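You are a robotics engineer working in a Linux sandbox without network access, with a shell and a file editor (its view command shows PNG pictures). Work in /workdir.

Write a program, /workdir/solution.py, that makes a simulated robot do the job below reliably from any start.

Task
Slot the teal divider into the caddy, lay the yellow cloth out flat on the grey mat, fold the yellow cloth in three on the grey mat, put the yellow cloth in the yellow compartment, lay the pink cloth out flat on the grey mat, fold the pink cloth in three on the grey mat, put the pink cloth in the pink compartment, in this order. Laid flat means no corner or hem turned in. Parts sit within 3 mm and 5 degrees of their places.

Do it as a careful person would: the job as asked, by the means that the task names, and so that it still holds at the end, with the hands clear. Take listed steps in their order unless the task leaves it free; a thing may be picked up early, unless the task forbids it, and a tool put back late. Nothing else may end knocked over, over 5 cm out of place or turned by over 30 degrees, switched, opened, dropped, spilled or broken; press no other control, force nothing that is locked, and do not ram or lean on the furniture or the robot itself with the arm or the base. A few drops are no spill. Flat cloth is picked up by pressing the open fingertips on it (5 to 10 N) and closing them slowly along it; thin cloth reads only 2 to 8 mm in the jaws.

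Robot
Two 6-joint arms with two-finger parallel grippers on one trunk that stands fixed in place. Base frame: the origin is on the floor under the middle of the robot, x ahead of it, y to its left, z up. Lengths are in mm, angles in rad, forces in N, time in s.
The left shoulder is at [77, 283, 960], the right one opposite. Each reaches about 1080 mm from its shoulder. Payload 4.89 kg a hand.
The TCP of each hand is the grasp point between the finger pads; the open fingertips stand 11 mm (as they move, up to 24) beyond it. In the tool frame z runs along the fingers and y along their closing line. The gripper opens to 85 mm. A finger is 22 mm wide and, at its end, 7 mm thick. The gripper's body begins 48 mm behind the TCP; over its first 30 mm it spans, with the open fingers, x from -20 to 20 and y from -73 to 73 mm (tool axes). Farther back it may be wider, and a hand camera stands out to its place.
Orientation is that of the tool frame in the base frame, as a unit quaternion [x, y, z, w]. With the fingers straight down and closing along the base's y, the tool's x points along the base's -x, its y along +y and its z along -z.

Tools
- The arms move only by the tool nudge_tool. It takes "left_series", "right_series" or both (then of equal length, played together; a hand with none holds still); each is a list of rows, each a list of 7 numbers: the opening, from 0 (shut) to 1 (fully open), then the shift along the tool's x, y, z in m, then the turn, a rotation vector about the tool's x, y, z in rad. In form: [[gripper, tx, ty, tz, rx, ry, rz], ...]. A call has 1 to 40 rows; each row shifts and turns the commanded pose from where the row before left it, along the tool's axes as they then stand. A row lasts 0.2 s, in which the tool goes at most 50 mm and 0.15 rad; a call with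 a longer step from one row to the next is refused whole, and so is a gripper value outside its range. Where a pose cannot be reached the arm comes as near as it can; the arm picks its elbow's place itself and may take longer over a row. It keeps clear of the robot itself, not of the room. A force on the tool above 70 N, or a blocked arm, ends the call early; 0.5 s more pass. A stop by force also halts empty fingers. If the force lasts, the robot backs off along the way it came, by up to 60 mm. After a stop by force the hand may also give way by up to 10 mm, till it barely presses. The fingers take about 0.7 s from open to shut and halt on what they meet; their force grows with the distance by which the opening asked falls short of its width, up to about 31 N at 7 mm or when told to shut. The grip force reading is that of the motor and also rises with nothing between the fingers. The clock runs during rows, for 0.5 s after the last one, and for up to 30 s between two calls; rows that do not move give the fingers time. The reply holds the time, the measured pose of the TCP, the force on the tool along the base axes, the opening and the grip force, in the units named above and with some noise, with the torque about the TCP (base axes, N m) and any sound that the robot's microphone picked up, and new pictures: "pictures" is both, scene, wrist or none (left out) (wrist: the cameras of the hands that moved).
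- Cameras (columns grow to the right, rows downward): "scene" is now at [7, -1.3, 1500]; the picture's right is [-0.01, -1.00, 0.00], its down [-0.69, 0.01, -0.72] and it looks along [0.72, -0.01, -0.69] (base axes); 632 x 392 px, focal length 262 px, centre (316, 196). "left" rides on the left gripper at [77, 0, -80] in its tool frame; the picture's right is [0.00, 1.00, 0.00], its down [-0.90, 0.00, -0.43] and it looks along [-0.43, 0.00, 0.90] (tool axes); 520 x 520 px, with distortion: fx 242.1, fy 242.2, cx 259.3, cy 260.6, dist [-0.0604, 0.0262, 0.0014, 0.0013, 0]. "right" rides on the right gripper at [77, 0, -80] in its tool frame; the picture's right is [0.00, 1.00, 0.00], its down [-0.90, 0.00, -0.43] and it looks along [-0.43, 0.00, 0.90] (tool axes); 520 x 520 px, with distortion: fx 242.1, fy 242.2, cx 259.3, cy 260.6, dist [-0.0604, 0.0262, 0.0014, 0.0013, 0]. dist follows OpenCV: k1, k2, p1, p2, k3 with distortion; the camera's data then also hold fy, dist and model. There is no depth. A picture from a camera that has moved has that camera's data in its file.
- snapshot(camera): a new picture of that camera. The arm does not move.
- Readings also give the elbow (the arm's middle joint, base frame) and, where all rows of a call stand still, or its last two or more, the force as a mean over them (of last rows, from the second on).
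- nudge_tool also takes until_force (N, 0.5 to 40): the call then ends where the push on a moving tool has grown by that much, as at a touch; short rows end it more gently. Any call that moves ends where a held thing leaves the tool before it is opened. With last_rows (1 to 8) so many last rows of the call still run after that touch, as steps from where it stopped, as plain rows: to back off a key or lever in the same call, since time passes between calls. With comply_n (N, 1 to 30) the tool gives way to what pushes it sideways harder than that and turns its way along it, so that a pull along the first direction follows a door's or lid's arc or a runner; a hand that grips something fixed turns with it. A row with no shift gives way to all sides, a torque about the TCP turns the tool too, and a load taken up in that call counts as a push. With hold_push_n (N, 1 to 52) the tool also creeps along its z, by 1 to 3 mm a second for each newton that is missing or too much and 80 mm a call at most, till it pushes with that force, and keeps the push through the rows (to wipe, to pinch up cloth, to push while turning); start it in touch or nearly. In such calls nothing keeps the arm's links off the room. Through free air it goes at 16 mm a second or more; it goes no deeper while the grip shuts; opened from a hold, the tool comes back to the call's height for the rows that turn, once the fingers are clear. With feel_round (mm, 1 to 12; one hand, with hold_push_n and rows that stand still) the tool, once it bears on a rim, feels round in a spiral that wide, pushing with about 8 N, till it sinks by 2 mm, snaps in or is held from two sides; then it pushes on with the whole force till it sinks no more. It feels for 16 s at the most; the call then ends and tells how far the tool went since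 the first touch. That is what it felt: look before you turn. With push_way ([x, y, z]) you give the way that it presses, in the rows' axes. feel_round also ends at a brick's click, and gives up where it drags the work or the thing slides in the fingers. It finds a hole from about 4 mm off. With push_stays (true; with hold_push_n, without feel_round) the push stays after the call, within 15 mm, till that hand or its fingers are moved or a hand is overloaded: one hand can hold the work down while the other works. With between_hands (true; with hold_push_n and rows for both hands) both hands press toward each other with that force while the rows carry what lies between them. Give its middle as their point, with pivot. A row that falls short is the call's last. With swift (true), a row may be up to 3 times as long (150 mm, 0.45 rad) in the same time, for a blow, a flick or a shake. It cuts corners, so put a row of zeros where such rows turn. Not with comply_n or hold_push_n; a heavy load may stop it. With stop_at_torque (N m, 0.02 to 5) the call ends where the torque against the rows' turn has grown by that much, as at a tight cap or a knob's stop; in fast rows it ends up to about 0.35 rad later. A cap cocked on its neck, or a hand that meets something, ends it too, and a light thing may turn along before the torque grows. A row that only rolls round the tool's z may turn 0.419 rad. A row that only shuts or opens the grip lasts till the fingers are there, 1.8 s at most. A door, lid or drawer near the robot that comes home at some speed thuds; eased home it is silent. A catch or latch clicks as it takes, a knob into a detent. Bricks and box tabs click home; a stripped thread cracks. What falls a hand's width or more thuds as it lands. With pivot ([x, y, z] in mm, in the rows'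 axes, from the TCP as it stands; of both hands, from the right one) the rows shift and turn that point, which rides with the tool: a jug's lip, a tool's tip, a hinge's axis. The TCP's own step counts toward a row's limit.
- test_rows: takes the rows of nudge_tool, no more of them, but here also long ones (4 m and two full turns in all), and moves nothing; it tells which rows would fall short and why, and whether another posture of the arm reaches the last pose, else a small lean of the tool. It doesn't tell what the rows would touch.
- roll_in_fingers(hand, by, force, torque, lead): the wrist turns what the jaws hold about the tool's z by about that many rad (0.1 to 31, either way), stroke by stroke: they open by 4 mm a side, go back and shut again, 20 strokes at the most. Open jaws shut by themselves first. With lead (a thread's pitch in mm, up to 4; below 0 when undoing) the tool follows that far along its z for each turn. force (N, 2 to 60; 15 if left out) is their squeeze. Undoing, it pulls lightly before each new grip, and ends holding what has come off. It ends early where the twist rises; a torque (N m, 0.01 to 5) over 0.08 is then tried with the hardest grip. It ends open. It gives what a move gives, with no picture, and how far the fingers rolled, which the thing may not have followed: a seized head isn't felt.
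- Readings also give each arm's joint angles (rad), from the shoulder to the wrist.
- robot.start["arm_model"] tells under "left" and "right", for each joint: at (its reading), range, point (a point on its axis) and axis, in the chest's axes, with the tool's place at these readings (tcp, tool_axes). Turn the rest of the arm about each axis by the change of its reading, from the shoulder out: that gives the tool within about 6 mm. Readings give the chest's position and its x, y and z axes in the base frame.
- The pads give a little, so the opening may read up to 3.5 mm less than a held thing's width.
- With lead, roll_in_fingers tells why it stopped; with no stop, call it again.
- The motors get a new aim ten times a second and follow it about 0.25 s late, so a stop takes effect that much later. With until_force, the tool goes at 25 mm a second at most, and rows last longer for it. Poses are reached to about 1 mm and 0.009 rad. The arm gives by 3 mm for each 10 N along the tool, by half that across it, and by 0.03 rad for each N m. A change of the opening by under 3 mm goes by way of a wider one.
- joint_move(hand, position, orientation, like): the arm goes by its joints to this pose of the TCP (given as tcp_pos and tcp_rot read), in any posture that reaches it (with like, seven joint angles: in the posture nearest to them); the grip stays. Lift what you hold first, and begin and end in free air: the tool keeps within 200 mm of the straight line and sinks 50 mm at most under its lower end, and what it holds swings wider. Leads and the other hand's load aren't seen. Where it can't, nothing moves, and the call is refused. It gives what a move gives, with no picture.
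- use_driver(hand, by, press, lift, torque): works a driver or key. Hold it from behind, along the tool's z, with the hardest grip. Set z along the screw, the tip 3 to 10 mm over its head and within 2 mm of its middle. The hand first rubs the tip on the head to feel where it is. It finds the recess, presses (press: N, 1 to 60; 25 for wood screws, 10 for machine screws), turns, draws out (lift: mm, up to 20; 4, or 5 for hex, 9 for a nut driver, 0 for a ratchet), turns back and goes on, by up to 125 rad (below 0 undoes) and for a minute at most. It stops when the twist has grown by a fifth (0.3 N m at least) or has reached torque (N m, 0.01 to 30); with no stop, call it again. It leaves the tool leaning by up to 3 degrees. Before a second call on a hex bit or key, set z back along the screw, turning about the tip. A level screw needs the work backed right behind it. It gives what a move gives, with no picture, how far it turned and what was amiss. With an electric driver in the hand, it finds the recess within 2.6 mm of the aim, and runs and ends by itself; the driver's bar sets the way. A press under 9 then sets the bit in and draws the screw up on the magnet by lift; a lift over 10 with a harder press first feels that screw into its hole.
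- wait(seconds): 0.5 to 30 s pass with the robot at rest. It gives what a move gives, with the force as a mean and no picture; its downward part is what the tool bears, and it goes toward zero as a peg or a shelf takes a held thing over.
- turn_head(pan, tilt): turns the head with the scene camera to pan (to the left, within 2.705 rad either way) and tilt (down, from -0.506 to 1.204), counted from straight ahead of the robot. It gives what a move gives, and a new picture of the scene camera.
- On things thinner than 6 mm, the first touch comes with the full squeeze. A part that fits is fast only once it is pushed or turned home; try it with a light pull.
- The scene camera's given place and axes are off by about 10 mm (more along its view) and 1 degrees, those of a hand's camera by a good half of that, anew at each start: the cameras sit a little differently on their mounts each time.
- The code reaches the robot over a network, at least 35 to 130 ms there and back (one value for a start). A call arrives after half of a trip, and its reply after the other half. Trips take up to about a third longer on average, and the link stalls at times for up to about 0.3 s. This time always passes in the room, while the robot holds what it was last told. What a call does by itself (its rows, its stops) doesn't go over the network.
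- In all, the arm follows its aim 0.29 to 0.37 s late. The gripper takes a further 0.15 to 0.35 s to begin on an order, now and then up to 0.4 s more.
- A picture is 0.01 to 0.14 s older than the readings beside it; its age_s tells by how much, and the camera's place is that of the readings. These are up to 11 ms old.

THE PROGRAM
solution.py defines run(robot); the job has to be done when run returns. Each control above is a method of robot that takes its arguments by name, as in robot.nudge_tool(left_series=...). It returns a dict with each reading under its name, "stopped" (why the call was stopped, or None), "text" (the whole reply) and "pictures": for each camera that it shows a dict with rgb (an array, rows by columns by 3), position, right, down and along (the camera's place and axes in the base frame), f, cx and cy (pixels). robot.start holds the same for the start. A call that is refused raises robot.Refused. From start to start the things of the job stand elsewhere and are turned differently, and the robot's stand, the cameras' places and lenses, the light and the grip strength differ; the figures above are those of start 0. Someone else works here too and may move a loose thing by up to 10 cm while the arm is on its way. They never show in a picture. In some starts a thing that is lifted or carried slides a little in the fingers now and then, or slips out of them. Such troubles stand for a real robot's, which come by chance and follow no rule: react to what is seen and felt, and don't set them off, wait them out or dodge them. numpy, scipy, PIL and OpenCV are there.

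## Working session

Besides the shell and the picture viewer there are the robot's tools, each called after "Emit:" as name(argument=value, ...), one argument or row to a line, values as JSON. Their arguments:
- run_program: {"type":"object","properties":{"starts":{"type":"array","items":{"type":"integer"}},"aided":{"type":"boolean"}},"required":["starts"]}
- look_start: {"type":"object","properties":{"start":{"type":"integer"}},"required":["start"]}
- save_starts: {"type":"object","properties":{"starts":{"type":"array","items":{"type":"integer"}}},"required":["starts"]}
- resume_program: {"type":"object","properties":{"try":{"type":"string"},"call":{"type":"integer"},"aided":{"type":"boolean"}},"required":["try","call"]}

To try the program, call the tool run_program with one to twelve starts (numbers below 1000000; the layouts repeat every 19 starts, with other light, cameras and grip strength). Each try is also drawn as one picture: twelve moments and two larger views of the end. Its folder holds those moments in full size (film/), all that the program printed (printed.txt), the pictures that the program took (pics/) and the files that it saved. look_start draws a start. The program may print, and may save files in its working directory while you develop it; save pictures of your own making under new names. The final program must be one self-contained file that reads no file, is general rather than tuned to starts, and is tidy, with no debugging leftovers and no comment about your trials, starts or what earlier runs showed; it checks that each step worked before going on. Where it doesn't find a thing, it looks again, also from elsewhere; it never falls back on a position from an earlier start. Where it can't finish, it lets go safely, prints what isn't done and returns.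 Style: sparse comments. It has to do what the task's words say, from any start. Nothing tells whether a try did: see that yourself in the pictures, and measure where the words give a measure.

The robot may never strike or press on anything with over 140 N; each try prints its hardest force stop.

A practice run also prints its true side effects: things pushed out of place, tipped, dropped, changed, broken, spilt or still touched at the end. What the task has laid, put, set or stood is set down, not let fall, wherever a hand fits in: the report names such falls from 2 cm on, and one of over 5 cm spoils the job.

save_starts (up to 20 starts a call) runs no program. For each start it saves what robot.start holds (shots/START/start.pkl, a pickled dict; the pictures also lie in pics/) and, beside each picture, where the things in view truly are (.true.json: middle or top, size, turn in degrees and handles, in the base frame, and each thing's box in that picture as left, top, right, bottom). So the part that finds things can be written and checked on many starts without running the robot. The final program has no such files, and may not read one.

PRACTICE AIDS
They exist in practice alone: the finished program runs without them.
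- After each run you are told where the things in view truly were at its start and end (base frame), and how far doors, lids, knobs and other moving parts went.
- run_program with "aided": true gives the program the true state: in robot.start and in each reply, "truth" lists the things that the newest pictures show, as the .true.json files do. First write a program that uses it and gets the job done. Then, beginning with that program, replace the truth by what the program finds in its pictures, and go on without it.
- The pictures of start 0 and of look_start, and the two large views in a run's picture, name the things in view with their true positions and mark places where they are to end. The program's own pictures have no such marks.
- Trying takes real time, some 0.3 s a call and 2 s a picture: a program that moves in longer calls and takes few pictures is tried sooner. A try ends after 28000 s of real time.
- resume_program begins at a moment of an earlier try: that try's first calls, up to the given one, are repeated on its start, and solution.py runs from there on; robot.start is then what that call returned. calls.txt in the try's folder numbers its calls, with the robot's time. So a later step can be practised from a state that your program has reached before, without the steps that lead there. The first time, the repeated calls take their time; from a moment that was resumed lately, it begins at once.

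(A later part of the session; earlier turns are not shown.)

Emit:
run_program(
  starts=[309396,834312,633485,585112,387487,316420,493320,430656,470791,883966,784410,80515],
)

```text
start 309396: the program ran to its end; ended at 506 s after 251 calls; force stops 0; side effects: none; picture: runs/057_start309396/film.png
truly, at the start (base frame, mm): caddy divider middle [1021.0, -112.0, 768.0], turned -69.0 degrees; yellow cloth middle [703.0, 300.0, 756.0]; grey mat top [760.0, -25.0, 742.0], turned -90.0 degrees; yellow compartment top [765.0, -285.0, 745.0], turned -90.0 degrees; pink cloth middle [877.0, 318.0, 757.0]; pink compartment top [765.0, -415.0, 745.0], turned -90.0 degrees; cloth caddy middle [765.0, -350.0, 760.0], turned -90.0 degrees; wash tub middle [792.0, 311.0, 757.0], turned -85.0 degrees; tin middle [715.0, 470.0, 749.0], turned -78.0 degrees
truly, at the end (base frame, mm): caddy divider middle [768.0, -348.0, 767.0], turned 0.0 degrees; yellow cloth middle [776.0, -281.0, 752.0]; grey mat top [760.0, -25.0, 742.0], turned -90.0 degrees; yellow compartment top [768.0, -283.0, 745.0], turned -90.0 degrees; pink cloth middle [770.0, -416.0, 749.0]; pink compartment top [768.0, -413.0, 745.0], turned -90.0 degrees; tin middle [715.0, 470.0, 749.0], turned -78.0 degrees; pink box right front ear middle [689.0, 568.0, 741.0], turned to -0.0 degrees (shut 90.0, open 0.0); pink box inner wall middle [633.0, 680.0, 741.0], turned to -0.0 degrees (shut 90.0, open 0.0); cloth caddy middle [768.0, -348.0, 760.0], turned -90.0 degrees; pink box wall top middle [661.0, 680.0, 741.0], turned to -0.0 degrees (shut 90.0, open 0.0); pink box front wall middle [690.0, 680.0, 741.0], turned to -0.0 degrees (shut 90.0, open 0.0)
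truly, parts that move: pink box right front ear turns from 90 (shut) to 0 (open) degrees: -0 at the start, -0 to -0 on the way, -0 at the end; pink box inner wall turns from 90 (shut) to 0 (open) degrees: -0 at the start, -0 to -0 on the way, -0 at the end; pink box wall top turns from 90 (shut) to 0 (open) degrees: -0 at the start, -0 to -0 on the way, -0 at the end; pink box front wall turns from 90 (shut) to 0 (open) degrees: -0 at the start, -0 to -0 on the way, -0 at the end; pink box right side turns from 90 (shut) to 0 (open) degrees: 0 at the start, 0 to 0 on the way, 0 at the end; pink box right back ear turns from 90 (shut) to 0 (open) degrees: 0 at the start, 0 to 0 on the way, 0 at the end; pink box right lid wing turns from 90 (shut) to 0 (open) degrees: 0 at the start, 0 to 0 on the way, 0 at the end; pink box back wall turns from 90 (shut) to 0 (open) degrees: -0 at the start, -0 to -0 on the way, -0 at the end

start 834312: the program ran to its end; ended at 482 s after 243 calls; force stops 0; side effects: none; picture: runs/057_start834312/film.png
truly, at the start (base frame, mm): caddy divider middle [925.0, 15.0, 768.0], turned -93.0 degrees; yellow cloth middle [708.0, 301.0, 756.0]; grey mat top [710.0, 25.0, 742.0], turned -90.0 degrees; yellow compartment top [715.0, -235.0, 745.0], turned -90.0 degrees; pink cloth middle [883.0, 308.0, 757.0]; pink compartment top [715.0, -365.0, 745.0], turned -90.0 degrees; tin middle [665.0, 520.0, 749.0], turned -78.0 degrees; ring cutter middle [765.0, 520.0, 750.0], turned -90.0 degrees; wash tub middle [797.0, 307.0, 757.0], turned -89.0 degrees; pink box right front ear middle [639.0, 618.0, 741.0], turned to -0.0 degrees (shut 90.0, open 0.0); pink box right side middle [741.0, 618.0, 741.0],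 turned to 0.0 degrees (shut 90.0, open 0.0); cloth caddy middle [715.0, -300.0, 760.0], turned -90.0 degrees; pink box right back ear middle [843.0, 618.0, 741.0], turned to 0.0 degrees (shut 90.0, open 0.0); pink box front wall middle [640.0, 730.0, 741.0], turned to -0.0 degrees (shut 90.0, open 0.0); pink box wall top middle [611.0, 730.0, 741.0], turned to -0.0 degrees (shut 90.0, open 0.0); pink box middle [741.0, 730.0, 741.0], turned -90.0 degrees
truly, at the end (base frame, mm): caddy divider middle [719.0, -300.0, 767.0], turned 0.0 degrees; yellow cloth middle [722.0, -234.0, 753.0]; grey mat top [710.0, 25.0, 742.0], turned -90.0 degrees; yellow compartment top [720.0, -236.0, 745.0], turned -90.0 degrees; pink cloth middle [724.0, -365.0, 750.0]; pink compartment top [720.0, -366.0, 745.0], turned -90.0 degrees; tin middle [665.0, 520.0, 749.0], turned -78.0 degrees; pink box right front ear middle [639.0, 618.0, 741.0], turned to -0.0 degrees (shut 90.0, open 0.0); cloth caddy middle [720.0, -301.0, 760.0], turned -90.0 degrees; ring cutter middle [765.0, 520.0, 750.0], turned -90.0 degrees; folded teal t-shirt middle [646.0, -706.0, 770.0], turned -89.0 degrees; pink box inner wall middle [583.0, 730.0, 741.0], turned to -0.0 degrees (shut 90.0, open 0.0); folded teal t-shirt middle [643.0, -715.0, 750.0], turned -91.0 degrees; pink box right side middle [741.0, 618.0, 741.0], turned to 0.0 degrees (shut 90.0, open 0.0); pink box wall top middle [611.0, 730.0, 741.0], turned to -0.0 degrees (shut 90.0, open 0.0)
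truly, parts that move: pink box right front ear turns from 90 (shut) to 0 (open) degrees: -0 at the start, -0 to -0 on the way, -0 at the end; pink box right side turns from 90 (shut) to 0 (open) degrees: 0 at the start, 0 to 0 on the way, 0 at the end; pink box right back ear turns from 90 (shut) to 0 (open) degrees: 0 at the start, 0 to 0 on the way, 0 at the end; pink box front wall turns from 90 (shut) to 0 (open) degrees: -0 at the start, -0 to -0 on the way, -0 at the end; pink box wall top turns from 90 (shut) to 0 (open) degrees: -0 at the start, -0 to -0 on the way, -0 at the end; pink box inner wall turns from 90 (shut) to 0 (open) degrees: -0 at the start, -0 to -0 on the way, -0 at the end; pink box right lid wing turns from 90 (shut) to 0 (open) degrees: 0 at the start, 0 to 0 on the way, 0 at the end; pink box back wall turns from 90 (shut) to 0 (open) degrees: -0 at the start, -0 to -0 on the way, -0 at the end

start 633485: the program ran to its end; ended at 429 s after 215 calls; force stops 0; side effects: none; picture: runs/057_start633485/film.png
truly, at the start (base frame, mm): caddy divider middle [908.0, -57.0, 768.0], turned -78.0 degrees; yellow cloth middle [661.0, 314.0, 756.0]; grey mat top [660.0, -25.0, 742.0], turned -90.0 degrees; yellow compartment top [665.0, -285.0, 745.0], turned -90.0 degrees; pink cloth middle [831.0, 275.0, 757.0]; pink compartment top [665.0, -415.0, 745.0], turned -90.0 degrees; tin middle [615.0, 470.0, 749.0], turned -78.0 degrees; wash tub middle [748.0, 296.0, 757.0], turned -104.0 degrees; ring cutter middle [715.0, 470.0, 750.0], turned -90.0 degrees; cloth caddy middle [665.0, -350.0, 760.0], turned -90.0 degrees; pink box right front ear middle [589.0, 568.0, 741.0], turned to -0.0 degrees (shut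 90.0, open 0.0); pink box right side middle [691.0, 568.0, 741.0], turned to 0.0 degrees (shut 90.0, open 0.0); pink box right back ear middle [793.0, 568.0, 741.0], turned to 0.0 degrees (shut 90.0, open 0.0)
truly, at the end (base frame, mm): caddy divider middle [667.0, -354.0, 767.0], turned -1.0 degrees; yellow cloth middle [670.0, -290.0, 750.0]; grey mat top [660.0, -25.0, 742.0], turned -90.0 degrees; yellow compartment top [669.0, -289.0, 745.0], turned -91.0 degrees; pink cloth middle [667.0, -416.0, 749.0]; pink compartment top [667.0, -419.0, 745.0], turned -91.0 degrees; tin middle [615.0, 470.0, 749.0], turned -78.0 degrees; pink box right front ear middle [589.0, 568.0, 741.0], turned to -0.0 degrees (shut 90.0, open 0.0); cloth caddy middle [668.0, -354.0, 760.0], turned -91.0 degrees; ring cutter middle [715.0, 470.0, 750.0], turned -90.0 degrees; pink box inner wall middle [533.0, 680.0, 741.0], turned to -0.0 degrees (shut 90.0, open 0.0); pink box right side middle [691.0, 568.0, 741.0], turned to 0.0 degrees (shut 90.0, open 0.0); pink box wall top middle [561.0, 680.0, 741.0], turned to -0.0 degrees (shut 90.0, open 0.0); pink box front wall middle [590.0, 680.0, 741.0], turned to -0.0 degrees (shut 90.0, open 0.0); wash tub middle [748.0, 296.0, 757.0], turned -104.0 degrees; folded teal t-shirt middle [596.0, -756.0, 770.0], turned -89.0 degrees
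truly, parts that move: pink box right front ear turns from 90 (shut) to 0 (open) degrees: -0 at the start, -0 to -0 on the way, -0 at the end; pink box right side turns from 90 (shut) to 0 (open) degrees: 0 at the start, 0 to 0 on the way, 0 at the end; pink box right back ear turns from 90 (shut) to 0 (open) degrees: 0 at the start, 0 to 0 on the way, 0 at the end; pink box inner wall turns from 90 (shut) to 0 (open) degrees: -0 at the start, -0 to -0 on the way, -0 at the end; pink box wall top turns from 90 (shut) to 0 (open) degrees: -0 at the start, -0 to -0 on the way, -0 at the end; pink box front wall turns from 90 (shut) to 0 (open) degrees: -0 at the start, -0 to -0 on the way, -0 at the end; pink box right lid wing turns from 90 (shut) to 0 (open) degrees: 0 at the start, 0 to 0 on the way, 0 at the end; pink box back wall turns from 90 (shut) to 0 (open) degrees: -0 at the start, -0 to -0 on the way, -0 at the end

start 585112: the program ran to its end; ended at 447 s after 228 calls; force stops 0; side effects: none; picture: runs/057_start585112/film.png
truly, at the start (base frame, mm): caddy divider middle [950.0, -119.0, 768.0], turned -103.0 degrees; yellow cloth middle [742.0, 307.0, 756.0]; grey mat top [710.0, -25.0, 742.0], turned -90.0 degrees; yellow compartment top [715.0, -285.0, 745.0], turned -90.0 degrees; pink cloth middle [907.0, 250.0, 757.0]; pink compartment top [715.0, -415.0, 745.0], turned -90.0 degrees; cloth caddy middle [715.0, -350.0, 760.0], turned -90.0 degrees
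truly, at the end (base frame, mm): caddy divider middle [717.0, -353.0, 767.0], turned -1.0 degrees; yellow cloth middle [719.0, -288.0, 753.0]; grey mat top [710.0, -25.0, 742.0], turned -90.0 degrees; yellow compartment top [718.0, -289.0, 745.0], turned -91.0 degrees; pink cloth middle [713.0, -418.0, 751.0]; pink compartment top [716.0, -419.0, 745.0], turned -91.0 degrees; tin middle [665.0, 470.0, 749.0], turned -78.0 degrees; pink box right front ear middle [639.0, 568.0, 741.0], turned to -0.0 degrees (shut 90.0, open 0.0); cloth caddy middle [717.0, -354.0, 760.0], turned -91.0 degrees; pink box inner wall middle [583.0, 680.0, 741.0], turned to -0.0 degrees (shut 90.0, open 0.0); pink box wall top middle [611.0, 680.0, 741.0], turned to -0.0 degrees (shut 90.0, open 0.0); ring cutter middle [765.0, 470.0, 750.0], turned -90.0 degrees; pink box front wall middle [640.0, 680.0, 741.0], turned to -0.0 degrees (shut 90.0, open 0.0); pink box right side middle [741.0, 568.0, 741.0], turned to 0.0 degrees (shut 90.0, open 0.0)
truly, parts that move: pink box right front ear turns from 90 (shut) to 0 (open) degrees: -0 at the start, -0 to -0 on the way, -0 at the end; pink box inner wall turns from 90 (shut) to 0 (open) degrees: -0 at the start, -0 to -0 on the way, -0 at the end; pink box wall top turns from 90 (shut) to 0 (open) degrees: -0 at the start, -0 to -0 on the way, -0 at the end; pink box front wall turns from 90 (shut) to 0 (open) degrees: -0 at the start, -0 to -0 on the way, -0 at the end; pink box right side turns from 90 (shut) to 0 (open) degrees: 0 at the start, 0 to 0 on the way, 0 at the end; pink box right back ear turns from 90 (shut) to 0 (open) degrees: 0 at the start, 0 to 0 on the way, 0 at the end; pink box right lid wing turns from 90 (shut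) to 0 (open) degrees: 0 at the start, 0 to 0 on the way, 0 at the end; pink box back wall turns from 90 (shut) to 0 (open) degrees: -0 at the start, -0 to -0 on the way, -0 at the end

start 387487: the program ran to its end; ended at 523 s after 260 calls; force stops 0; side effects: none; picture: runs/057_start387487/film.png
truly, at the start (base frame, mm): caddy divider middle [904.0, -158.0, 768.0], turned -101.0 degrees; yellow cloth middle [596.0, 238.0, 756.0]; grey mat top [660.0, -75.0, 742.0], turned -90.0 degrees; yellow compartment top [665.0, -335.0, 745.0], turned -90.0 degrees; pink cloth middle [769.0, 218.0, 757.0]; pink compartment top [665.0, -465.0, 745.0], turned -90.0 degrees; cloth caddy middle [665.0, -400.0, 760.0], turned -90.0 degrees; wash tub middle [685.0, 230.0, 757.0], turned -97.0 degrees; tin middle [615.0, 420.0, 749.0], turned -78.0 degrees; ring cutter middle [715.0, 420.0, 750.0], turned -90.0 degrees
truly, at the end (base frame, mm): caddy divider middle [667.0, -399.0, 767.0], turned 0.0 degrees; yellow cloth middle [656.0, -334.0, 750.0]; grey mat top [660.0, -75.0, 742.0], turned -90.0 degrees; yellow compartment top [667.0, -334.0, 745.0], turned -90.0 degrees; pink cloth middle [669.0, -465.0, 750.0]; pink compartment top [668.0, -464.0, 745.0], turned -90.0 degrees; tin middle [615.0, 420.0, 749.0], turned -78.0 degrees; pink box right front ear middle [589.0, 518.0, 741.0], turned to -0.0 degrees (shut 90.0, open 0.0); cloth caddy middle [668.0, -399.0, 760.0], turned -90.0 degrees; pink box inner wall middle [533.0, 630.0, 741.0], turned to -0.0 degrees (shut 90.0, open 0.0); pink box wall top middle [561.0, 630.0, 741.0], turned to -0.0 degrees (shut 90.0, open 0.0); pink box front wall middle [590.0, 630.0, 741.0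], turned to -0.0 degrees (shut 90.0, open 0.0); ring cutter middle [715.0, 420.0, 750.0], turned -90.0 degrees; pink box right side middle [691.0, 518.0, 741.0], turned to 0.0 degrees (shut 90.0, open 0.0); pink box middle [691.0, 630.0, 741.0], turned -90.0 degrees; wash tub middle [685.0, 231.0, 757.0], turned -97.0 degrees
truly, parts that move: pink box right front ear turns from 90 (shut) to 0 (open) degrees: -0 at the start, -0 to -0 on the way, -0 at the end; pink box inner wall turns from 90 (shut) to 0 (open) degrees: -0 at the start, -0 to -0 on the way, -0 at the end; pink box wall top turns from 90 (shut) to 0 (open) degrees: -0 at the start, -0 to -0 on the way, -0 at the end; pink box front wall turns from 90 (shut) to 0 (open) degrees: -0 at the start, -0 to -0 on the way, -0 at the end; pink box right side turns from 90 (shut) to 0 (open) degrees: 0 at the start, 0 to 0 on the way, 0 at the end; pink box right back ear turns from 90 (shut) to 0 (open) degrees: 0 at the start, 0 to 0 on the way, 0 at the end; pink box right lid wing turns from 90 (shut) to 0 (open) degrees: 0 at the start, 0 to 0 on the way, 0 at the end; pink box back wall turns from 90 (shut) to 0 (open) degrees: -0 at the start, -0 to -0 on the way, -0 at the end

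start 316420: the program ran to its end; ended at 600 s after 297 calls; force stops 0; side effects: none; picture: runs/057_start316420/film.png
truly, at the start (base frame, mm): caddy divider middle [880.0, -11.0, 768.0], turned -95.0 degrees; yellow cloth middle [648.0, 277.0, 756.0]; grey mat top [660.0, -25.0, 742.0], turned -90.0 degrees; yellow compartment top [665.0, -285.0, 745.0], turned -90.0 degrees; pink cloth middle [818.0, 314.0, 757.0]; pink compartment top [665.0, -415.0, 745.0], turned -90.0 degrees; wash tub middle [734.0, 298.0, 757.0], turned -79.0 degrees; ring cutter middle [715.0, 470.0, 750.0], turned -90.0 degrees; tin middle [615.0, 470.0, 749.0], turned -78.0 degrees; cloth caddy middle [665.0, -350.0, 760.0], turned -90.0 degrees; pink box right side middle [691.0, 568.0, 741.0], turned to 0.0 degrees (shut 90.0, open 0.0); divider rest middle [880.0, -11.0, 749.0], turned -95.0 degrees; pink box right back ear middle [793.0, 568.0, 741.0], turned to 0.0 degrees (shut 90.0, open 0.0); pink box right front ear middle [589.0, 568.0, 741.0], turned to -0.0 degrees (shut 90.0, open 0.0)
truly, at the end (base frame, mm): caddy divider middle [668.0, -349.0, 767.0], turned 0.0 degrees; yellow cloth middle [664.0, -285.0, 749.0]; grey mat top [660.0, -25.0, 742.0], turned -90.0 degrees; yellow compartment top [669.0, -284.0, 745.0], turned -90.0 degrees; pink cloth middle [674.0, -424.0, 751.0]; pink compartment top [668.0, -414.0, 745.0], turned -90.0 degrees; tin middle [615.0, 470.0, 749.0], turned -78.0 degrees; pink box right front ear middle [589.0, 568.0, 741.0], turned to -0.0 degrees (shut 90.0, open 0.0); cloth caddy middle [669.0, -349.0, 760.0], turned -90.0 degrees; ring cutter middle [715.0, 470.0, 750.0], turned -90.0 degrees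; pink box right side middle [691.0, 568.0, 741.0], turned to 0.0 degrees (shut 90.0, open 0.0); pink box inner wall middle [533.0, 680.0, 741.0], turned to -0.0 degrees (shut 90.0, open 0.0); pink box wall top middle [561.0, 680.0, 741.0], turned to -0.0 degrees (shut 90.0, open 0.0); pink box front wall middle [590.0, 680.0, 741.0], turned to -0.0 degrees (shut 90.0, open 0.0); wash tub middle [735.0, 295.0, 757.0], turned -78.0 degrees; folded teal t-shirt middle [596.0, -756.0, 770.0], turned -89.0 degrees
truly, parts that move: pink box right side turns from 90 (shut) to 0 (open) degrees: 0 at the start, 0 to 0 on the way, 0 at the end; pink box right back ear turns from 90 (shut) to 0 (open) degrees: 0 at the start, 0 to 0 on the way, 0 at the end; pink box right front ear turns from 90 (shut) to 0 (open) degrees: -0 at the start, -0 to -0 on the way, -0 at the end; pink box inner wall turns from 90 (shut) to 0 (open) degrees: -0 at the start, -0 to -0 on the way, -0 at the end; pink box wall top turns from 90 (shut) to 0 (open) degrees: -0 at the start, -0 to -0 on the way, -0 at the end; pink box front wall turns from 90 (shut) to 0 (open) degrees: -0 at the start, -0 to -0 on the way, -0 at the end; pink box right lid wing turns from 90 (shut) to 0 (open) degrees: 0 at the start, 0 to 0 on the way, 0 at the end; pink box back wall turns from 90 (shut) to 0 (open) degrees: -0 at the start, -0 to -0 on the way, -0 at the end

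start 493320: the program ran to its end; ended at 473 s after 236 calls; force stops 0; side effects: none; picture: runs/057_start493320/film.png
truly, at the start (base frame, mm): caddy divider middle [845.0, -176.0, 768.0], turned -98.0 degrees; yellow cloth middle [555.0, 252.0, 756.0]; grey mat top [610.0, -75.0, 742.0], turned -90.0 degrees; yellow compartment top [615.0, -335.0, 745.0], turned -90.0 degrees; pink cloth middle [729.0, 261.0, 757.0]; pink compartment top [615.0, -465.0, 745.0], turned -90.0 degrees; cloth caddy middle [615.0, -400.0, 760.0], turned -90.0 degrees; wash tub middle [644.0, 258.0, 757.0], turned -88.0 degrees; tin middle [565.0, 420.0, 749.0], turned -78.0 degrees; ring cutter middle [665.0, 420.0, 750.0], turned -90.0 degrees; divider rest middle [845.0, -176.0, 749.0], turned -98.0 degrees; pink box right side middle [641.0, 518.0, 741.0], turned to 0.0 degrees (shut 90.0, open 0.0); pink box right front ear middle [539.0, 518.0, 741.0], turned to -0.0 degrees (shut 90.0, open 0.0); pink box right back ear middle [743.0, 518.0, 741.0], turned to 0.0 degrees (shut 90.0, open 0.0)
truly, at the end (base frame, mm): caddy divider middle [619.0, -400.0, 767.0], turned 0.0 degrees; yellow cloth middle [616.0, -334.0, 750.0]; grey mat top [610.0, -75.0, 742.0], turned -90.0 degrees; yellow compartment top [618.0, -335.0, 745.0], turned -90.0 degrees; pink cloth middle [623.0, -463.0, 749.0]; pink compartment top [618.0, -465.0, 745.0], turned -90.0 degrees; tin middle [565.0, 420.0, 749.0], turned -78.0 degrees; pink box right front ear middle [539.0, 518.0, 741.0], turned to -0.0 degrees (shut 90.0, open 0.0); cloth caddy middle [618.0, -400.0, 760.0], turned -90.0 degrees; ring cutter middle [665.0, 420.0, 750.0], turned -90.0 degrees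; pink box right side middle [641.0, 518.0, 741.0], turned to 0.0 degrees (shut 90.0, open 0.0); pink box inner wall middle [483.0, 630.0, 741.0], turned to -0.0 degrees (shut 90.0, open 0.0); pink box wall top middle [511.0, 630.0, 741.0], turned to -0.0 degrees (shut 90.0, open 0.0); pink box front wall middle [540.0, 630.0, 741.0], turned to -0.0 degrees (shut 90.0, open 0.0); wash tub middle [643.0, 255.0, 757.0], turned -88.0 degrees; pink box middle [641.0, 630.0, 741.0], turned -90.0 degrees
truly, parts that move: pink box right side turns from 90 (shut) to 0 (open) degrees: 0 at the start, 0 to 0 on the way, 0 at the end; pink box right front ear turns from 90 (shut) to 0 (open) degrees: -0 at the start, -0 to -0 on the way, -0 at the end; pink box right back ear turns from 90 (shut) to 0 (open) degrees: 0 at the start, 0 to 0 on the way, 0 at the end; pink box inner wall turns from 90 (shut) to 0 (open) degrees: -0 at the start, -0 to -0 on the way, -0 at the end; pink box wall top turns from 90 (shut) to 0 (open) degrees: -0 at the start, -0 to -0 on the way, -0 at the end; pink box front wall turns from 90 (shut) to 0 (open) degrees: -0 at the start, -0 to -0 on the way, -0 at the end; pink box right lid wing turns from 90 (shut) to 0 (open) degrees: 0 at the start, 0 to 0 on the way, 0 at the end; pink box back wall turns from 90 (shut) to 0 (open) degrees: -0 at the start, -0 to -0 on the way, -0 at the end

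start 430656: the program ran to its end; ended at 456 s after 233 calls; force stops 0; side effects: none; picture: runs/057_start430656/film.png
truly, at the start (base frame, mm): caddy divider middle [1006.0, -160.0, 768.0], turned -91.0 degrees; yellow cloth middle [709.0, 200.0, 756.0]; grey mat top [760.0, -125.0, 742.0], turned -90.0 degrees; yellow compartment top [765.0, -385.0, 745.0], turned -90.0 degrees; pink cloth middle [883.0, 183.0, 757.0]; pink compartment top [765.0, -515.0, 745.0], turned -90.0 degrees; tin middle [715.0, 370.0, 749.0], turned -78.0 degrees; wash tub middle [798.0, 193.0, 757.0], turned -96.0 degrees; ring cutter middle [815.0, 370.0, 750.0], turned -90.0 degrees; pink box right front ear middle [689.0, 468.0, 741.0], turned to -0.0 degrees (shut 90.0, open 0.0); cloth caddy middle [765.0, -450.0, 760.0], turned -90.0 degrees; pink box right side middle [791.0, 468.0, 741.0], turned to 0.0 degrees (shut 90.0, open 0.0); pink box right back ear middle [893.0, 468.0, 741.0], turned to 0.0 degrees (shut 90.0, open 0.0); pink box wall top middle [661.0, 580.0, 741.0], turned to -0.0 degrees (shut 90.0, open 0.0); pink box front wall middle [690.0, 580.0, 741.0], turned to -0.0 degrees (shut 90.0, open 0.0); pink box inner wall middle [633.0, 580.0, 741.0], turned to -0.0 degrees (shut 90.0, open 0.0)
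truly, at the end (base frame, mm): caddy divider middle [769.0, -452.0, 767.0], turned -1.0 degrees; yellow cloth middle [767.0, -386.0, 751.0]; grey mat top [760.0, -125.0, 742.0], turned -90.0 degrees; yellow compartment top [770.0, -388.0, 745.0], turned -91.0 degrees; pink cloth middle [773.0, -517.0, 750.0]; pink compartment top [768.0, -518.0, 745.0], turned -91.0 degrees; pink box inner wall middle [633.0, 580.0, 741.0], turned to -0.0 degrees (shut 90.0, open 0.0); pink box right front ear middle [689.0, 468.0, 741.0], turned to -0.0 degrees (shut 90.0, open 0.0); pink box wall top middle [661.0, 580.0, 741.0], turned to -0.0 degrees (shut 90.0, open 0.0); tin middle [715.0, 370.0, 749.0], turned -78.0 degrees; pink box front wall middle [690.0, 580.0, 741.0], turned to -0.0 degrees (shut 90.0, open 0.0); cloth caddy middle [769.0, -453.0, 760.0], turned -91.0 degrees; pink box right side middle [791.0, 468.0, 741.0], turned to 0.0 degrees (shut 90.0, open 0.0); pink box left front ear middle [689.0, 691.0, 741.0], turned to -0.0 degrees (shut 90.0, open 0.0)
truly, parts that move: pink box right front ear turns from 90 (shut) to 0 (open) degrees: -0 at the start, -0 to -0 on the way, -0 at the end; pink box right side turns from 90 (shut) to 0 (open) degrees: 0 at the start, 0 to 0 on the way, 0 at the end; pink box right back ear turns from 90 (shut) to 0 (open) degrees: 0 at the start, 0 to 0 on the way, 0 at the end; pink box wall top turns from 90 (shut) to 0 (open) degrees: -0 at the start, -0 to -0 on the way, -0 at the end; pink box front wall turns from 90 (shut) to 0 (open) degrees: -0 at the start, -0 to -0 on the way, -0 at the end; pink box inner wall turns from 90 (shut) to 0 (open) degrees: -0 at the start, -0 to -0 on the way, -0 at the end; pink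 box left front ear turns from 90 (shut) to 0 (open) degrees: -0 at the start, -0 to -0 on the way, -0 at the end; pink box right lid wing turns from 90 (shut) to 0 (open) degrees: 0 at the start, 0 to 0 on the way, 0 at the end

start 470791: the program ran to its end; ended at 691 s after 349 calls; force stops 0; side effects: none; picture: runs/057_start470791/film.png
truly, at the start (base frame, mm): caddy divider middle [967.0, -86.0, 768.0], turned -112.0 degrees; yellow cloth middle [661.0, 268.0, 756.0]; grey mat top [710.0, -25.0, 742.0], turned -90.0 degrees; yellow compartment top [715.0, -285.0, 745.0], turned -90.0 degrees; pink cloth middle [835.0, 283.0, 757.0]; pink compartment top [715.0, -415.0, 745.0], turned -90.0 degrees; wash tub middle [750.0, 277.0, 757.0], turned -86.0 degrees; tin middle [665.0, 470.0, 749.0], turned -78.0 degrees; cloth caddy middle [715.0, -350.0, 760.0], turned -90.0 degrees; ring cutter middle [765.0, 470.0, 750.0], turned -90.0 degrees; pink box right front ear middle [639.0, 568.0, 741.0], turned to -0.0 degrees (shut 90.0, open 0.0); pink box right side middle [741.0, 568.0, 741.0], turned to 0.0 degrees (shut 90.0, open 0.0)
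truly, at the end (base frame, mm): caddy divider middle [717.0, -350.0, 767.0], turned 0.0 degrees; yellow cloth middle [712.0, -282.0, 752.0]; grey mat top [710.0, -25.0, 742.0], turned -90.0 degrees; yellow compartment top [717.0, -285.0, 745.0], turned -90.0 degrees; pink cloth middle [714.0, -412.0, 754.0]; pink compartment top [717.0, -415.0, 745.0], turned -90.0 degrees; tin middle [665.0, 470.0, 749.0], turned -78.0 degrees; pink box right front ear middle [639.0, 568.0, 741.0], turned to -0.0 degrees (shut 90.0, open 0.0); cloth caddy middle [717.0, -350.0, 760.0], turned -90.0 degrees; pink box inner wall middle [583.0, 680.0, 741.0], turned to -0.0 degrees (shut 90.0, open 0.0); pink box wall top middle [611.0, 680.0, 741.0], turned to -0.0 degrees (shut 90.0, open 0.0); ring cutter middle [765.0, 470.0, 750.0], turned -90.0 degrees; pink box front wall middle [640.0, 680.0, 741.0], turned to -0.0 degrees (shut 90.0, open 0.0); pink box right side middle [741.0, 568.0, 741.0], turned to 0.0 degrees (shut 90.0, open 0.0); wash tub middle [750.0, 276.0, 757.0], turned -86.0 degrees
truly, parts that move: pink box right front ear turns from 90 (shut) to 0 (open) degrees: -0 at the start, -0 to -0 on the way, -0 at the end; pink box right side turns from 90 (shut) to 0 (open) degrees: 0 at the start, 0 to 0 on the way, 0 at the end; pink box inner wall turns from 90 (shut) to 0 (open) degrees: -0 at the start, -0 to -0 on the way, -0 at the end; pink box wall top turns from 90 (shut) to 0 (open) degrees: -0 at the start, -0 to -0 on the way, -0 at the end; pink box front wall turns from 90 (shut) to 0 (open) degrees: -0 at the start, -0 to -0 on the way, -0 at the end; pink box right back ear turns from 90 (shut) to 0 (open) degrees: 0 at the start, 0 to 0 on the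 way, 0 at the end; pink box right lid wing turns from 90 (shut) to 0 (open) degrees: 0 at the start, 0 to 0 on the way, 0 at the end; pink box back wall turns from 90 (shut) to 0 (open) degrees: -0 at the start, -0 to -0 on the way, -0 at the end

start 883966: the program ran to its end; ended at 458 s after 230 calls; force stops 0; side effects: none; picture: runs/057_start883966/film.png
truly, at the start (base frame, mm): caddy divider middle [891.0, 35.0, 768.0], turned -101.0 degrees; yellow cloth middle [673.0, 321.0, 756.0]; grey mat top [660.0, 25.0, 742.0], turned -90.0 degrees; yellow compartment top [665.0, -235.0, 745.0], turned -90.0 degrees; pink cloth middle [848.0, 313.0, 757.0]; pink compartment top [665.0, -365.0, 745.0], turned -90.0 degrees; cloth caddy middle [665.0, -300.0, 760.0], turned -90.0 degrees; wash tub middle [762.0, 319.0, 757.0], turned -94.0 degrees; tin middle [615.0, 520.0, 749.0], turned -78.0 degrees; ring cutter middle [715.0, 520.0, 750.0], turned -90.0 degrees
truly, at the end (base frame, mm): caddy divider middle [667.0, -300.0, 767.0], turned 0.0 degrees; yellow cloth middle [668.0, -235.0, 750.0]; grey mat top [660.0, 25.0, 742.0], turned -90.0 degrees; yellow compartment top [667.0, -236.0, 745.0], turned -90.0 degrees; pink cloth middle [668.0, -364.0, 751.0]; pink compartment top [667.0, -366.0, 745.0], turned -90.0 degrees; tin middle [615.0, 520.0, 749.0], turned -78.0 degrees; pink box right front ear middle [589.0, 618.0, 741.0], turned to -0.0 degrees (shut 90.0, open 0.0); cloth caddy middle [667.0, -301.0, 760.0], turned -90.0 degrees; ring cutter middle [715.0, 520.0, 750.0], turned -90.0 degrees; folded teal t-shirt middle [596.0, -706.0, 770.0], turned -89.0 degrees; pink box right side middle [691.0, 618.0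, 741.0], turned to 0.0 degrees (shut 90.0, open 0.0); folded teal t-shirt middle [593.0, -715.0, 750.0], turned -91.0 degrees; pink box inner wall middle [533.0, 730.0, 741.0], turned to -0.0 degrees (shut 90.0, open 0.0); wash tub middle [762.0, 319.0, 757.0], turned -94.0 degrees; pink box wall top middle [561.0, 730.0, 741.0], turned to -0.0 degrees (shut 90.0, open 0.0)
truly, parts that move: pink box right front ear turns from 90 (shut) to 0 (open) degrees: -0 at the start, -0 to -0 on the way, -0 at the end; pink box right side turns from 90 (shut) to 0 (open) degrees: 0 at the start, 0 to 0 on the way, 0 at the end; pink box inner wall turns from 90 (shut) to 0 (open) degrees: -0 at the start, -0 to -0 on the way, -0 at the end; pink box wall top turns from 90 (shut) to 0 (open) degrees: -0 at the start, -0 to -0 on the way, -0 at the end; pink box front wall turns from 90 (shut) to 0 (open) degrees: -0 at the start, -0 to -0 on the way, -0 at the end; pink box right back ear turns from 90 (shut) to 0 (open) degrees: 0 at the start, 0 to 0 on the way, 0 at the end; pink box right lid wing turns from 90 (shut) to 0 (open) degrees: 0 at the start, 0 to 0 on the way, 0 at the end; pink box back wall turns from 90 (shut) to 0 (open) degrees: -0 at the start, -0 to -0 on the way, -0 at the end

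start 784410: the program ran to its end; ended at 602 s after 303 calls; force stops 0; side effects: none; picture: runs/057_start784410/film.png
truly, at the start (base frame, mm): caddy divider middle [961.0, -185.0, 768.0], turned -109.0 degrees; yellow cloth middle [633.0, 209.0, 756.0]; grey mat top [710.0, -75.0, 742.0], turned -90.0 degrees; yellow compartment top [715.0, -335.0, 745.0], turned -90.0 degrees; pink cloth middle [807.0, 207.0, 757.0]; pink compartment top [715.0, -465.0, 745.0], turned -90.0 degrees; cloth caddy middle [715.0, -400.0, 760.0], turned -90.0 degrees; wash tub middle [722.0, 210.0, 757.0], turned -91.0 degrees; tin middle [665.0, 420.0, 749.0], turned -78.0 degrees; ring cutter middle [765.0, 420.0, 750.0], turned -90.0 degrees; pink box right side middle [741.0, 518.0, 741.0], turned to 0.0 degrees (shut 90.0, open 0.0); pink box right front ear middle [639.0, 518.0, 741.0], turned to -0.0 degrees (shut 90.0, open 0.0); pink box right back ear middle [843.0, 518.0, 741.0], turned to 0.0 degrees (shut 90.0, open 0.0); divider rest middle [961.0, -185.0, 749.0], turned -109.0 degrees
truly, at the end (base frame, mm): caddy divider middle [715.0, -400.0, 767.0], turned 0.0 degrees; yellow cloth middle [725.0, -324.0, 752.0]; grey mat top [710.0, -75.0, 742.0], turned -90.0 degrees; yellow compartment top [716.0, -335.0, 745.0], turned -90.0 degrees; pink cloth middle [714.0, -469.0, 749.0]; pink compartment top [716.0, -465.0, 745.0], turned -90.0 degrees; tin middle [665.0, 420.0, 749.0], turned -78.0 degrees; pink box right front ear middle [639.0, 518.0, 741.0], turned to -0.0 degrees (shut 90.0, open 0.0); pink box inner wall middle [583.0, 630.0, 741.0], turned to -0.0 degrees (shut 90.0, open 0.0); cloth caddy middle [716.0, -400.0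, 760.0], turned -90.0 degrees; pink box wall top middle [611.0, 630.0, 741.0], turned to -0.0 degrees (shut 90.0, open 0.0); pink box front wall middle [640.0, 630.0, 741.0], turned to -0.0 degrees (shut 90.0, open 0.0); pink box right side middle [741.0, 518.0, 741.0], turned to 0.0 degrees (shut 90.0, open 0.0); ring cutter middle [765.0, 420.0, 750.0], turned -90.0 degrees; pink box middle [741.0, 630.0, 741.0], turned -90.0 degrees
truly, parts that move: pink box right side turns from 90 (shut) to 0 (open) degrees: 0 at the start, 0 to 0 on the way, 0 at the end; pink box right front ear turns from 90 (shut) to 0 (open) degrees: -0 at the start, -0 to -0 on the way, -0 at the end; pink box right back ear turns from 90 (shut) to 0 (open) degrees: 0 at the start, 0 to 0 on the way, 0 at the end; pink box inner wall turns from 90 (shut) to 0 (open) degrees: -0 at the start, -0 to -0 on the way, -0 at the end; pink box wall top turns from 90 (shut) to 0 (open) degrees: -0 at the start, -0 to -0 on the way, -0 at the end; pink box front wall turns from 90 (shut) to 0 (open) degrees: -0 at the start, -0 to -0 on the way, -0 at the end; pink box right lid wing turns from 90 (shut) to 0 (open) degrees: 0 at the start, 0 to 0 on the way, 0 at the end; pink box back wall turns from 90 (shut) to 0 (open) degrees: -0 at the start, -0 to -0 on the way, -0 at the end

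start 80515: the program ran to its end; ended at 330 s after 201 calls; force stops 0; side effects: none; picture: runs/057_start80515/film.png
truly, at the start (base frame, mm): caddy divider middle [958.0, 84.0, 768.0], turned -84.0 degrees; yellow cloth middle [685.0, 377.0, 756.0]; grey mat top [710.0, 75.0, 742.0], turned -90.0 degrees; yellow compartment top [715.0, -185.0, 745.0], turned -90.0 degrees; pink cloth middle [859.0, 370.0, 757.0]; pink compartment top [715.0, -315.0, 745.0], turned -90.0 degrees; wash tub middle [774.0, 375.0, 757.0], turned -93.0 degrees; tin middle [665.0, 570.0, 749.0], turned -78.0 degrees; cloth caddy middle [715.0, -250.0, 760.0], turned -90.0 degrees; ring cutter middle [765.0, 570.0, 750.0], turned -90.0 degrees
truly, at the end (base frame, mm): caddy divider middle [729.0, 26.0, 744.0], turned -28.0 degrees; yellow cloth middle [685.0, 377.0, 756.0]; grey mat top [710.0, 75.0, 742.0], turned -90.0 degrees; yellow compartment top [748.0, -183.0, 745.0], turned -90.0 degrees; pink cloth middle [859.0, 370.0, 757.0]; pink compartment top [748.0, -313.0, 745.0], turned -90.0 degrees; tin middle [665.0, 570.0, 749.0], turned -78.0 degrees; folded teal t-shirt middle [646.0, -656.0, 770.0], turned -89.0 degrees; folded teal t-shirt middle [643.0, -665.0, 750.0], turned -91.0 degrees; pink box right front ear middle [639.0, 668.0, 741.0], turned to -0.0 degrees (shut 90.0, open 0.0); wash tub middle [774.0, 375.0, 757.0], turned -93.0 degrees; ring cutter middle [765.0, 570.0, 750.0], turned -90.0 degrees; cloth caddy middle [748.0, -248.0, 760.0], turned -90.0 degrees
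truly, parts that move: pink box right front ear turns from 90 (shut) to 0 (open) degrees: -0 at the start, -0 to -0 on the way, -0 at the end
Stopped: the divider did not go into its slot. Not done: slot the divider into the caddy; lay out, fold and store the yellow cloth; lay out, fold and store the pink cloth.
```

```bash
cd /workdir; awk '/^class Divider/,0' dev/p3_divider.py | grep -v "^\s*$"; python3 - <<'EOF'
import glob,cv2,numpy as np
fs=[f for f in sorted(glob.glob('/workdir/runs/057_start80515/pics/*.png')) if 'scene' not in f][10:]
print(len(fs)); t=[]
for f in fs[:48]:
    im=cv2.resize(cv2.imread(f),(240,240),interpolation=cv2.INTER_AREA); cv2.putText(im,f.split('/')[-1][:5],(4,16),0,0.6,(0,0,255),2); t.append(im)
while len(t)%8: t.append(0*t[0])
cv2.imwrite('/workdir/v/seq.png',np.vstack([np.hstack(t[i:i+8]) for i in range(0,len(t),8)]))
EOF
```

```text
class Divider:
    REST_HEIGHT = 26.5  # of the standing board's middle over the mat
    RIM = 35.0  # of the caddy over its floor
    END = 122  # from the board's middle to a grasp at its end
    def __init__(self, table):
        self.table, self.arms = table, table.arms
        self.z = table.mat.z + self.REST_HEIGHT
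        self.hold = None  # the board's middle and turn in the tool's frame
        self.bias = None  # of the left camera along the slot
        self.slide = 0.0
        self.dropped, self.misses = False, 0
    def grasp_pose(self, board):
        """Square to the board and near its middle, leaning only as far as the reach asks."""
        options = []
        outward = self.arms.outward('right', board.centre)
        along = board.u * np.sign(board.u @ outward)
        across = board.v * np.sign(board.v @ outward)
        for shift in (0, 15, 30):
            for pitch in (0, 10, 20, 30):
                for roll in range(0, 46):
                    yaw = wrap(bearing(-along)) if pitch else wrap(board.yaw + 90, 180) - 90
                    rot = (Rot.from_rotvec(np.radians(roll) * np.cross(-UP, across))
                           * Pose((0, 0, 0), yaw, pitch * along).rot)
                    top = board.centre - shift * along + UP * BOARD[2] / 2
                    pose = Pose.of(top + (12 - 0.25 * roll) * rot.apply(UP), rot, yaw, 50)
                    if self.arms.spare_reach('right', pose) > 3:
                        options.append((3 * roll + 0.3 * pitch + 0.3 * shift, pose))
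                        break
        if not options:
            raise Failed('the divider is out of reach')
        return min(options, key=lambda o: o[0])[1]
    def find(self):
        board = self.table.search(lambda view: rough_board(view, self.table.mat.centre, self.z, 520),
                                  ((100, 0), (100, -250), (100, 150), (-100, 0)))
        if board is None:
            raise Failed('the divider was not found')
        return board
    def pick(self):
        arms = self.arms
        board = self.find()
        for attempt in range(12):
            lying = self.lying(board) if attempt or self.dropped else None
            if lying is not None:
                if self.raise_lying(lying):
                    return
                board = self.find()
                continue
            across = board.v * np.sign(board.v @ arms.outward('right', board.centre))
            arms.travel(right=camera_on(board.centre, bearing(across), 290 + 30 * (attempt % 3), 38))
            view = arms.look('right')
            seen = rough_board(view, board.centre, self.z, 320)
            if seen is None:
                board = self.find()
                continue
            exact = standing_board(view, seen)
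            board = exact or seen
            if exact is None and attempt < 2:
                continue
            grasp = self.grasp_pose(board)
            back = -grasp.rot.apply(UP)
            arms.travel(right=[grasp.moved(110 * back), grasp.moved(45 * back)])
            if not self.still_standing(board) or not arms.go(right=grasp, step=8, until_force=6):
                arms.go(right=arms.aim['right'].moved(100 * back))
                continue
            arms.go(right=gripping(grasp, (35, 22, 14, 8, 0, 0)))
            log('closed', arms.width('right'), arms.force('right'), arms.now['right_ft_torque'])
            if not 2 < arms.width('right') < 8:
                arms.go(right=[grasp, grasp.moved(100 * back)])
                continue
            arms.holding['right'] = 1.5
            upright = Rot.from_euler('z', board.yaw, degrees=True)
            tipped = Rot.align_vectors([grasp.rot.apply([0, 1, 0]), board.u],
                                       [board.v * np.sign(board.v @ grasp.rot.apply([0, 1, 0])), board.u])[0] * upright
            centre = board.centre + (UP - tipped.apply(UP)) * BOARD[2] / 2
            self.hold = grasp.rot.inv().apply(centre - grasp.pos) * [1, 0, 1], grasp.rot.inv() * tipped
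            self.draw_out(grasp, -across)
            return
        raise Failed('the divider could not be picked up')
    def draw_out(self, grasp, aside):
        """Lifts the board out of its rest; a rest that hangs on is set down again."""
        arms, (offset, turn) = self.arms, self.hold
        free = grasp.moved(-32 * grasp.rot.apply(UP))
        feet = np.array([[[u, v, -BOARD[2] / 2] for u in range(-80, 81, 5)] for v in (-15, 15)])
        for _ in range(4):
            arms.go(right=free, step=8)
            arms.go(right=[free.moved(28 * aside)] * 3, step=14)
            tool = arms.measured('right')
            rgb = arms.look('right').sample(tool.pos + (feet @ turn.as_matrix().T + offset) @ tool.rot.as_matrix().T)
            log('NOTE rest', coloured(rgb, 'wood').mean(1), (tones(rgb)[2] > 0.25).mean(1))
            if coloured(rgb, 'wood').mean(1).min() < 0.25:
                break
            arms.go(right=free, step=14)
            arms.go(right=grasp.toward(free, 0.25), step=8, until_force=3)
        arms.go(right=arms.aim['right'].moved(35 * UP), step=25)
    def still_standing(self, board):
        top = np.array([board.point(u, 0, BOARD[2] / 2) for u in np.linspace(-50, 50, 21)])
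        near = np.stack([top + v * board.v for v in np.linspace(-5, 5, 11)])
        return coloured(self.arms.look('right').sample(near), 'teal').any(0).mean() > 0.7
    def lying(self, board):
        """The board's frame if it lies flat, judged from above."""
        arms, centre = self.arms, at(board.centre, self.table.mat.z + 5)
        arms.travel(right=camera_on(centre, bearing(arms.outward('right', centre)), 330, 18))
        plan = Plan(arms.look('right'), centre, 260, centre[2])
        picture(plan, 'board')
        for blob in blobs(closed(coloured(plan.rgb, 'teal'), 9), 6000):
            centre, long, short, yaw = plan.rectangle(blob)
            log('lying?', centre, long, short, yaw)
            if abs(long - BOARD[0]) < 35 and 33 < short < 65:
                return Frame(centre, yaw)
        return None
    def flat_grasps(self, board):
        """Grasps across the lying board, the best first: (hand, pose, whether it suits a handover)."""
        options = []
        for h in HANDS:
            for u in (-self.END, -60, 0, 60, self.END):
                at_end = h == 'left' and abs(u) == self.END
                yaw = bearing(-u * board.u) if at_end else wrap(board.yaw, 180)
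                point = at(board.point(u, 0), self.table.mat.z - 2)
                way = board.u * np.sign(board.u @ self.arms.outward(h, point))
                pose = self.arms.tips_at(h, point, yaw, 66, way=way)
                lean = np.linalg.norm(pose.lean)
                if lean < 55 and abs(yaw) < 150:
                    options.append((lean + abs(yaw) / 60 - abs(u) / 60 - 5 * at_end, h, pose, at_end and lean == 0))
        return [option[1:] for option in sorted(options, key=lambda o: o[0])]
    def raise_lying(self, board):
        """Takes the board across its width and hands it over, or first lays it on the mat within the left hand's reach."""
        arms, mat = self.arms, self.table.mat
        grasps = self.flat_grasps(board)
        if not grasps:
            raise Failed('the lying divider is out of reach')
        h, pose, direct = grasps[self.misses % len(grasps)]
        log('flat grasp', h, pose.pos, pose.yaw, pose.lean)
        arms.park(OTHER[h])
        arms.travel(**{h: [pose.moved(130 * UP), pose.moved(50 * UP)]})
        arms.settle(h)
        arms.go(**{h: pose.moved(-6 * UP)}, step=8, until_force=4)
        down = arms.aim[h]
        arms.go(**{h: [down.opened(g).moved(UP) for g in (66, 58, 52, 46)] + [down.opened(46).but(gap=0).moved(UP)] * 3})
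        log('flat closed', arms.width(h), arms.measured(h).pos[2] + 21.5 - 43 - mat.z, arms.force(h))
        if not 36 < arms.width(h) < 50:
            arms.go(**{h: [down.moved(3 * UP)] * 3 + [down.moved(70 * UP)]})
            self.misses += 1
            return False
        arms.holding[h], self.misses = 30.0, 0
        arms.go(**{h: arms.aim[h].moved(75 * UP)}, step=15)
        if direct and self.hand_over():
            return True
        on_mat = pose.moved(at(mat.centre - board.centre, 0))
        arms.go(**{h: on_mat.moved(80 * UP)}, step=25, turn=0.08)
        arms.set_down({h: on_mat.moved(-8 * UP)})
        return False
    def hand_over(self):
        """The left hand tips the board, and the right hand takes it by its upper edge."""
        arms, mat = self.arms, self.table.mat
        centre = mat.point(20, 0, 140)
        offer = Pose(centre - self.END * mat.u, mat.yaw, -45 * mat.v)
        offer = offer.moved(-18 * offer.rot.apply(UP))
        grasp = Pose(centre, mat.yaw, 45 * mat.v, 66)
        back = -grasp.rot.apply(UP)
        grasp = grasp.moved(11 * back)
        if not arms.go(left=[offer.but(lean=0 * UP), offer], step=25, turn=0.08):
            return False
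        arms.travel(right=[grasp.moved(150 * back), grasp.moved(60 * back)])
        if arms.go(right=grasp, step=8, until_force=4):
            arms.go(right=gripping(grasp, (50, 35, 22, 14, 8, 0, 0)))
        log('handed', arms.width('right'), arms.width('left'), arms.force('right'))
        if not 2 < arms.width('right') < 20:
            arms.go(right=[arms.aim['right'].but(gap=66)] * 3 + [grasp.moved(150 * back)])
            arms.park('right')
            return False
        arms.holding = {'left': None, 'right': 1.5}
        offer = offer.but(gap=75)
        arms.go(left=[offer] * 3 + [offer.moved(-120 * offer.rot.apply(UP))], step=20)
        arms.park('left')
        self.hold = np.array([0, 0, 11.0]), Pose(centre).rot.inv()
        return True
    def tool_for(self, near, far, slide=0.0):
        """The hand's pose that puts the held board's lower corners at (aside, height over the caddy's floor)."""
        caddy, (offset, turn) = self.table.caddy, self.hold
        aside, rise = np.subtract(far, near) / BOARD[0]
        board = Rot.from_euler('ZY', [np.radians(caddy.yaw) + aside, -np.arcsin(rise)])
        centre = caddy.point(slide, *np.add(near, far) / 2) + board.apply(UP) * BOARD[2] / 2
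        rot = board * Rot.from_euler('z', np.pi * (turn.apply([1, 0, 0])[0] > 0)) * turn.inv()
        return Pose.of(centre - rot.apply(offset), rot, caddy.yaw, 0)
    def hover(self):
        """Brings the board next to the slot and makes sure that the caddy is still there."""
        for attempt in range(3):
            self.arms.travel(right=self.tool_for((25, self.RIM + 55), (25, self.RIM + 55)))
            if attempt == 2 or self.table.caddy_unmoved():
                return
            self.table.measure_caddy()
    def side_views(self):
        caddy = self.table.caddy
        for attempt in range(3):
            stand = camera_on(caddy.point(0, 0, self.RIM + 15), caddy.yaw - 90, 320 + 30 * attempt, 55 - 5 * attempt)
            if np.linalg.norm(self.arms.aim['left'].pos - stand.pos) > 20:
                self.arms.travel(left=stand)
            yield self.table.left_view()
    def seen_board(self, centre):
        """The middle and the slope of the board over the slot, judged against the caddy by the left camera."""
        caddy = self.table.caddy
        for view in self.side_views():
            ends = board_ends(view, centre, caddy.u, UP)
            floor = floor_edges(view, caddy, 'yellow' if self.table.yellow_side > 0 else 'pink', 1, 8)[1:]
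            if self.bias is None and min(map(len, floor)) > 4:
                self.bias = np.mean([np.median(caddy.local(pts)[:, 0]) for pts in floor]) * caddy.u
            if ends is not None and self.bias is not None:
                log('seen', ends.mean(0) - centre, self.bias, ends[1, 2] - ends[0, 2], np.linalg.norm(ends[1] - ends[0]))
                return ends.mean(0) - self.bias, np.arcsin((ends[1, 2] - ends[0, 2]) / BOARD[0])
        raise Failed('the held divider could not be seen')
    def measure_hold(self):
        """Updates how the board sits in the fingers; returns the heights of its near and far lower corner."""
        tool, (offset, turn) = self.arms.measured('right'), self.hold
        centre, slope = self.seen_board(tool.pos + tool.rot.apply(offset))
        along = (tool.rot * turn).apply([1, 0, 0])
        slipped = slope - np.arcsin(along[2] * np.sign(along @ self.table.caddy.u))
        turn = tool.rot.inv() * Rot.from_rotvec(-slipped * self.table.caddy.v) * tool.rot * turn
        self.hold = tool.rot.inv().apply(centre - tool.pos) * [1, 0, 1], turn
        return centre[2] - self.table.caddy.z - BOARD[2] / 2 + np.array([-0.5, 0.5]) * slope * BOARD[0]
    def sweep(self, width):
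        """Places (aside, height) for a lower corner that feels from side to side for its slot as it sinks."""
        t = np.linspace(0, 1, 39)
        aside = width * np.sin(6 * np.pi * t) * np.interp(t, [0, 0.1, 0.75, 1], [0.6, 1, 1, 0.3])
        return np.c_[aside, self.RIM + np.interp(t, [0, 0.75, 1], [1.5, -3.5, -8])]
    def enter(self, width):
        """Feels the far end into its ribs, then the near end while the far one bears against the caddy's wall."""
        arms, rim = self.arms, self.RIM
        self.bias, self.slide = None, 3.0
        for near, far in ((45, 45), (20, 10)):
            arms.go(right=self.tool_for((0, rim + near), (0, rim + far), -3), step=15)
            arms.settle('right')
            self.measure_hold()
        arms.go(right=[self.tool_for((0, rim + 10), far, -3) for far in self.sweep(width)])
        heights = self.measure_hold()
        log('far', heights - rim, arms.force('right'), arms.now['right_ft_torque'])
        for width in (3.0, 4.0, 5.0):
            if heights[1] > rim - 3.5:
                return False
            arms.go(right=self.tool_for((0, rim + 6), (0, rim - 8), self.slide), step=2)
            log('wall', arms.force('right'), arms.now['right_ft_torque'])
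            slides = self.slide + np.linspace(0, 1.5, 39)
            arms.go(right=[self.tool_for(near, (0, rim - 8), slide) for near, slide in zip(self.sweep(width), slides)])
            self.slide = slides[-1]
            heights = self.measure_hold()
            log('near', heights - rim, arms.force('right'), arms.now['right_ft_torque'])
            if heights.max() < rim - 3.5:
                return True
        return False
    def press_home(self):
        """Presses the board down, and lets go if it then stands level on the caddy's floor."""
        arms = self.arms
        arms.go(right=[self.tool_for((0, z), (0, z), self.slide - 1) for z in (14, -6)], step=4, until_force=6)
        level = arms.aim['right']
        arms.go(right=[level] * 6, hold_push_n=12)
        log('down', arms.measured('right').pos - self.tool_for((0, 0), (0, 0)).pos, arms.force('right'), arms.now['right_ft_torque'])
        arms.go(right=level)
        if not self.seated():
            return False
        arms.holding['right'] = None
        arms.go(right=level.but(gap=30))
        arms.go(right=level.but(gap=30).moved(80 * UP))
        return True
    def seated(self):
        for view in self.side_views():
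            tops = board_top(view, self.table.caddy)
            log('seated?', tops)
            if tops is not None:
                return abs(tops - BOARD[2] - 1).max() < 6
        return False
    def slot_in(self):
        arms = self.arms
        self.table.measure_caddy()
        for attempt in range(7):
            try:
                if arms.holding['right'] is None:
                    self.pick()
                self.hover()
                if self.enter(3.0 + 0.7 * min(attempt, 3)) and self.press_home() and self.seated():
                    log('seated', True)
                    return
                arms.go(right=arms.aim['right'].moved(45 * UP), step=12)
            except Slipped:
                self.dropped = True
        raise Failed('the divider did not go into its slot')
59
```

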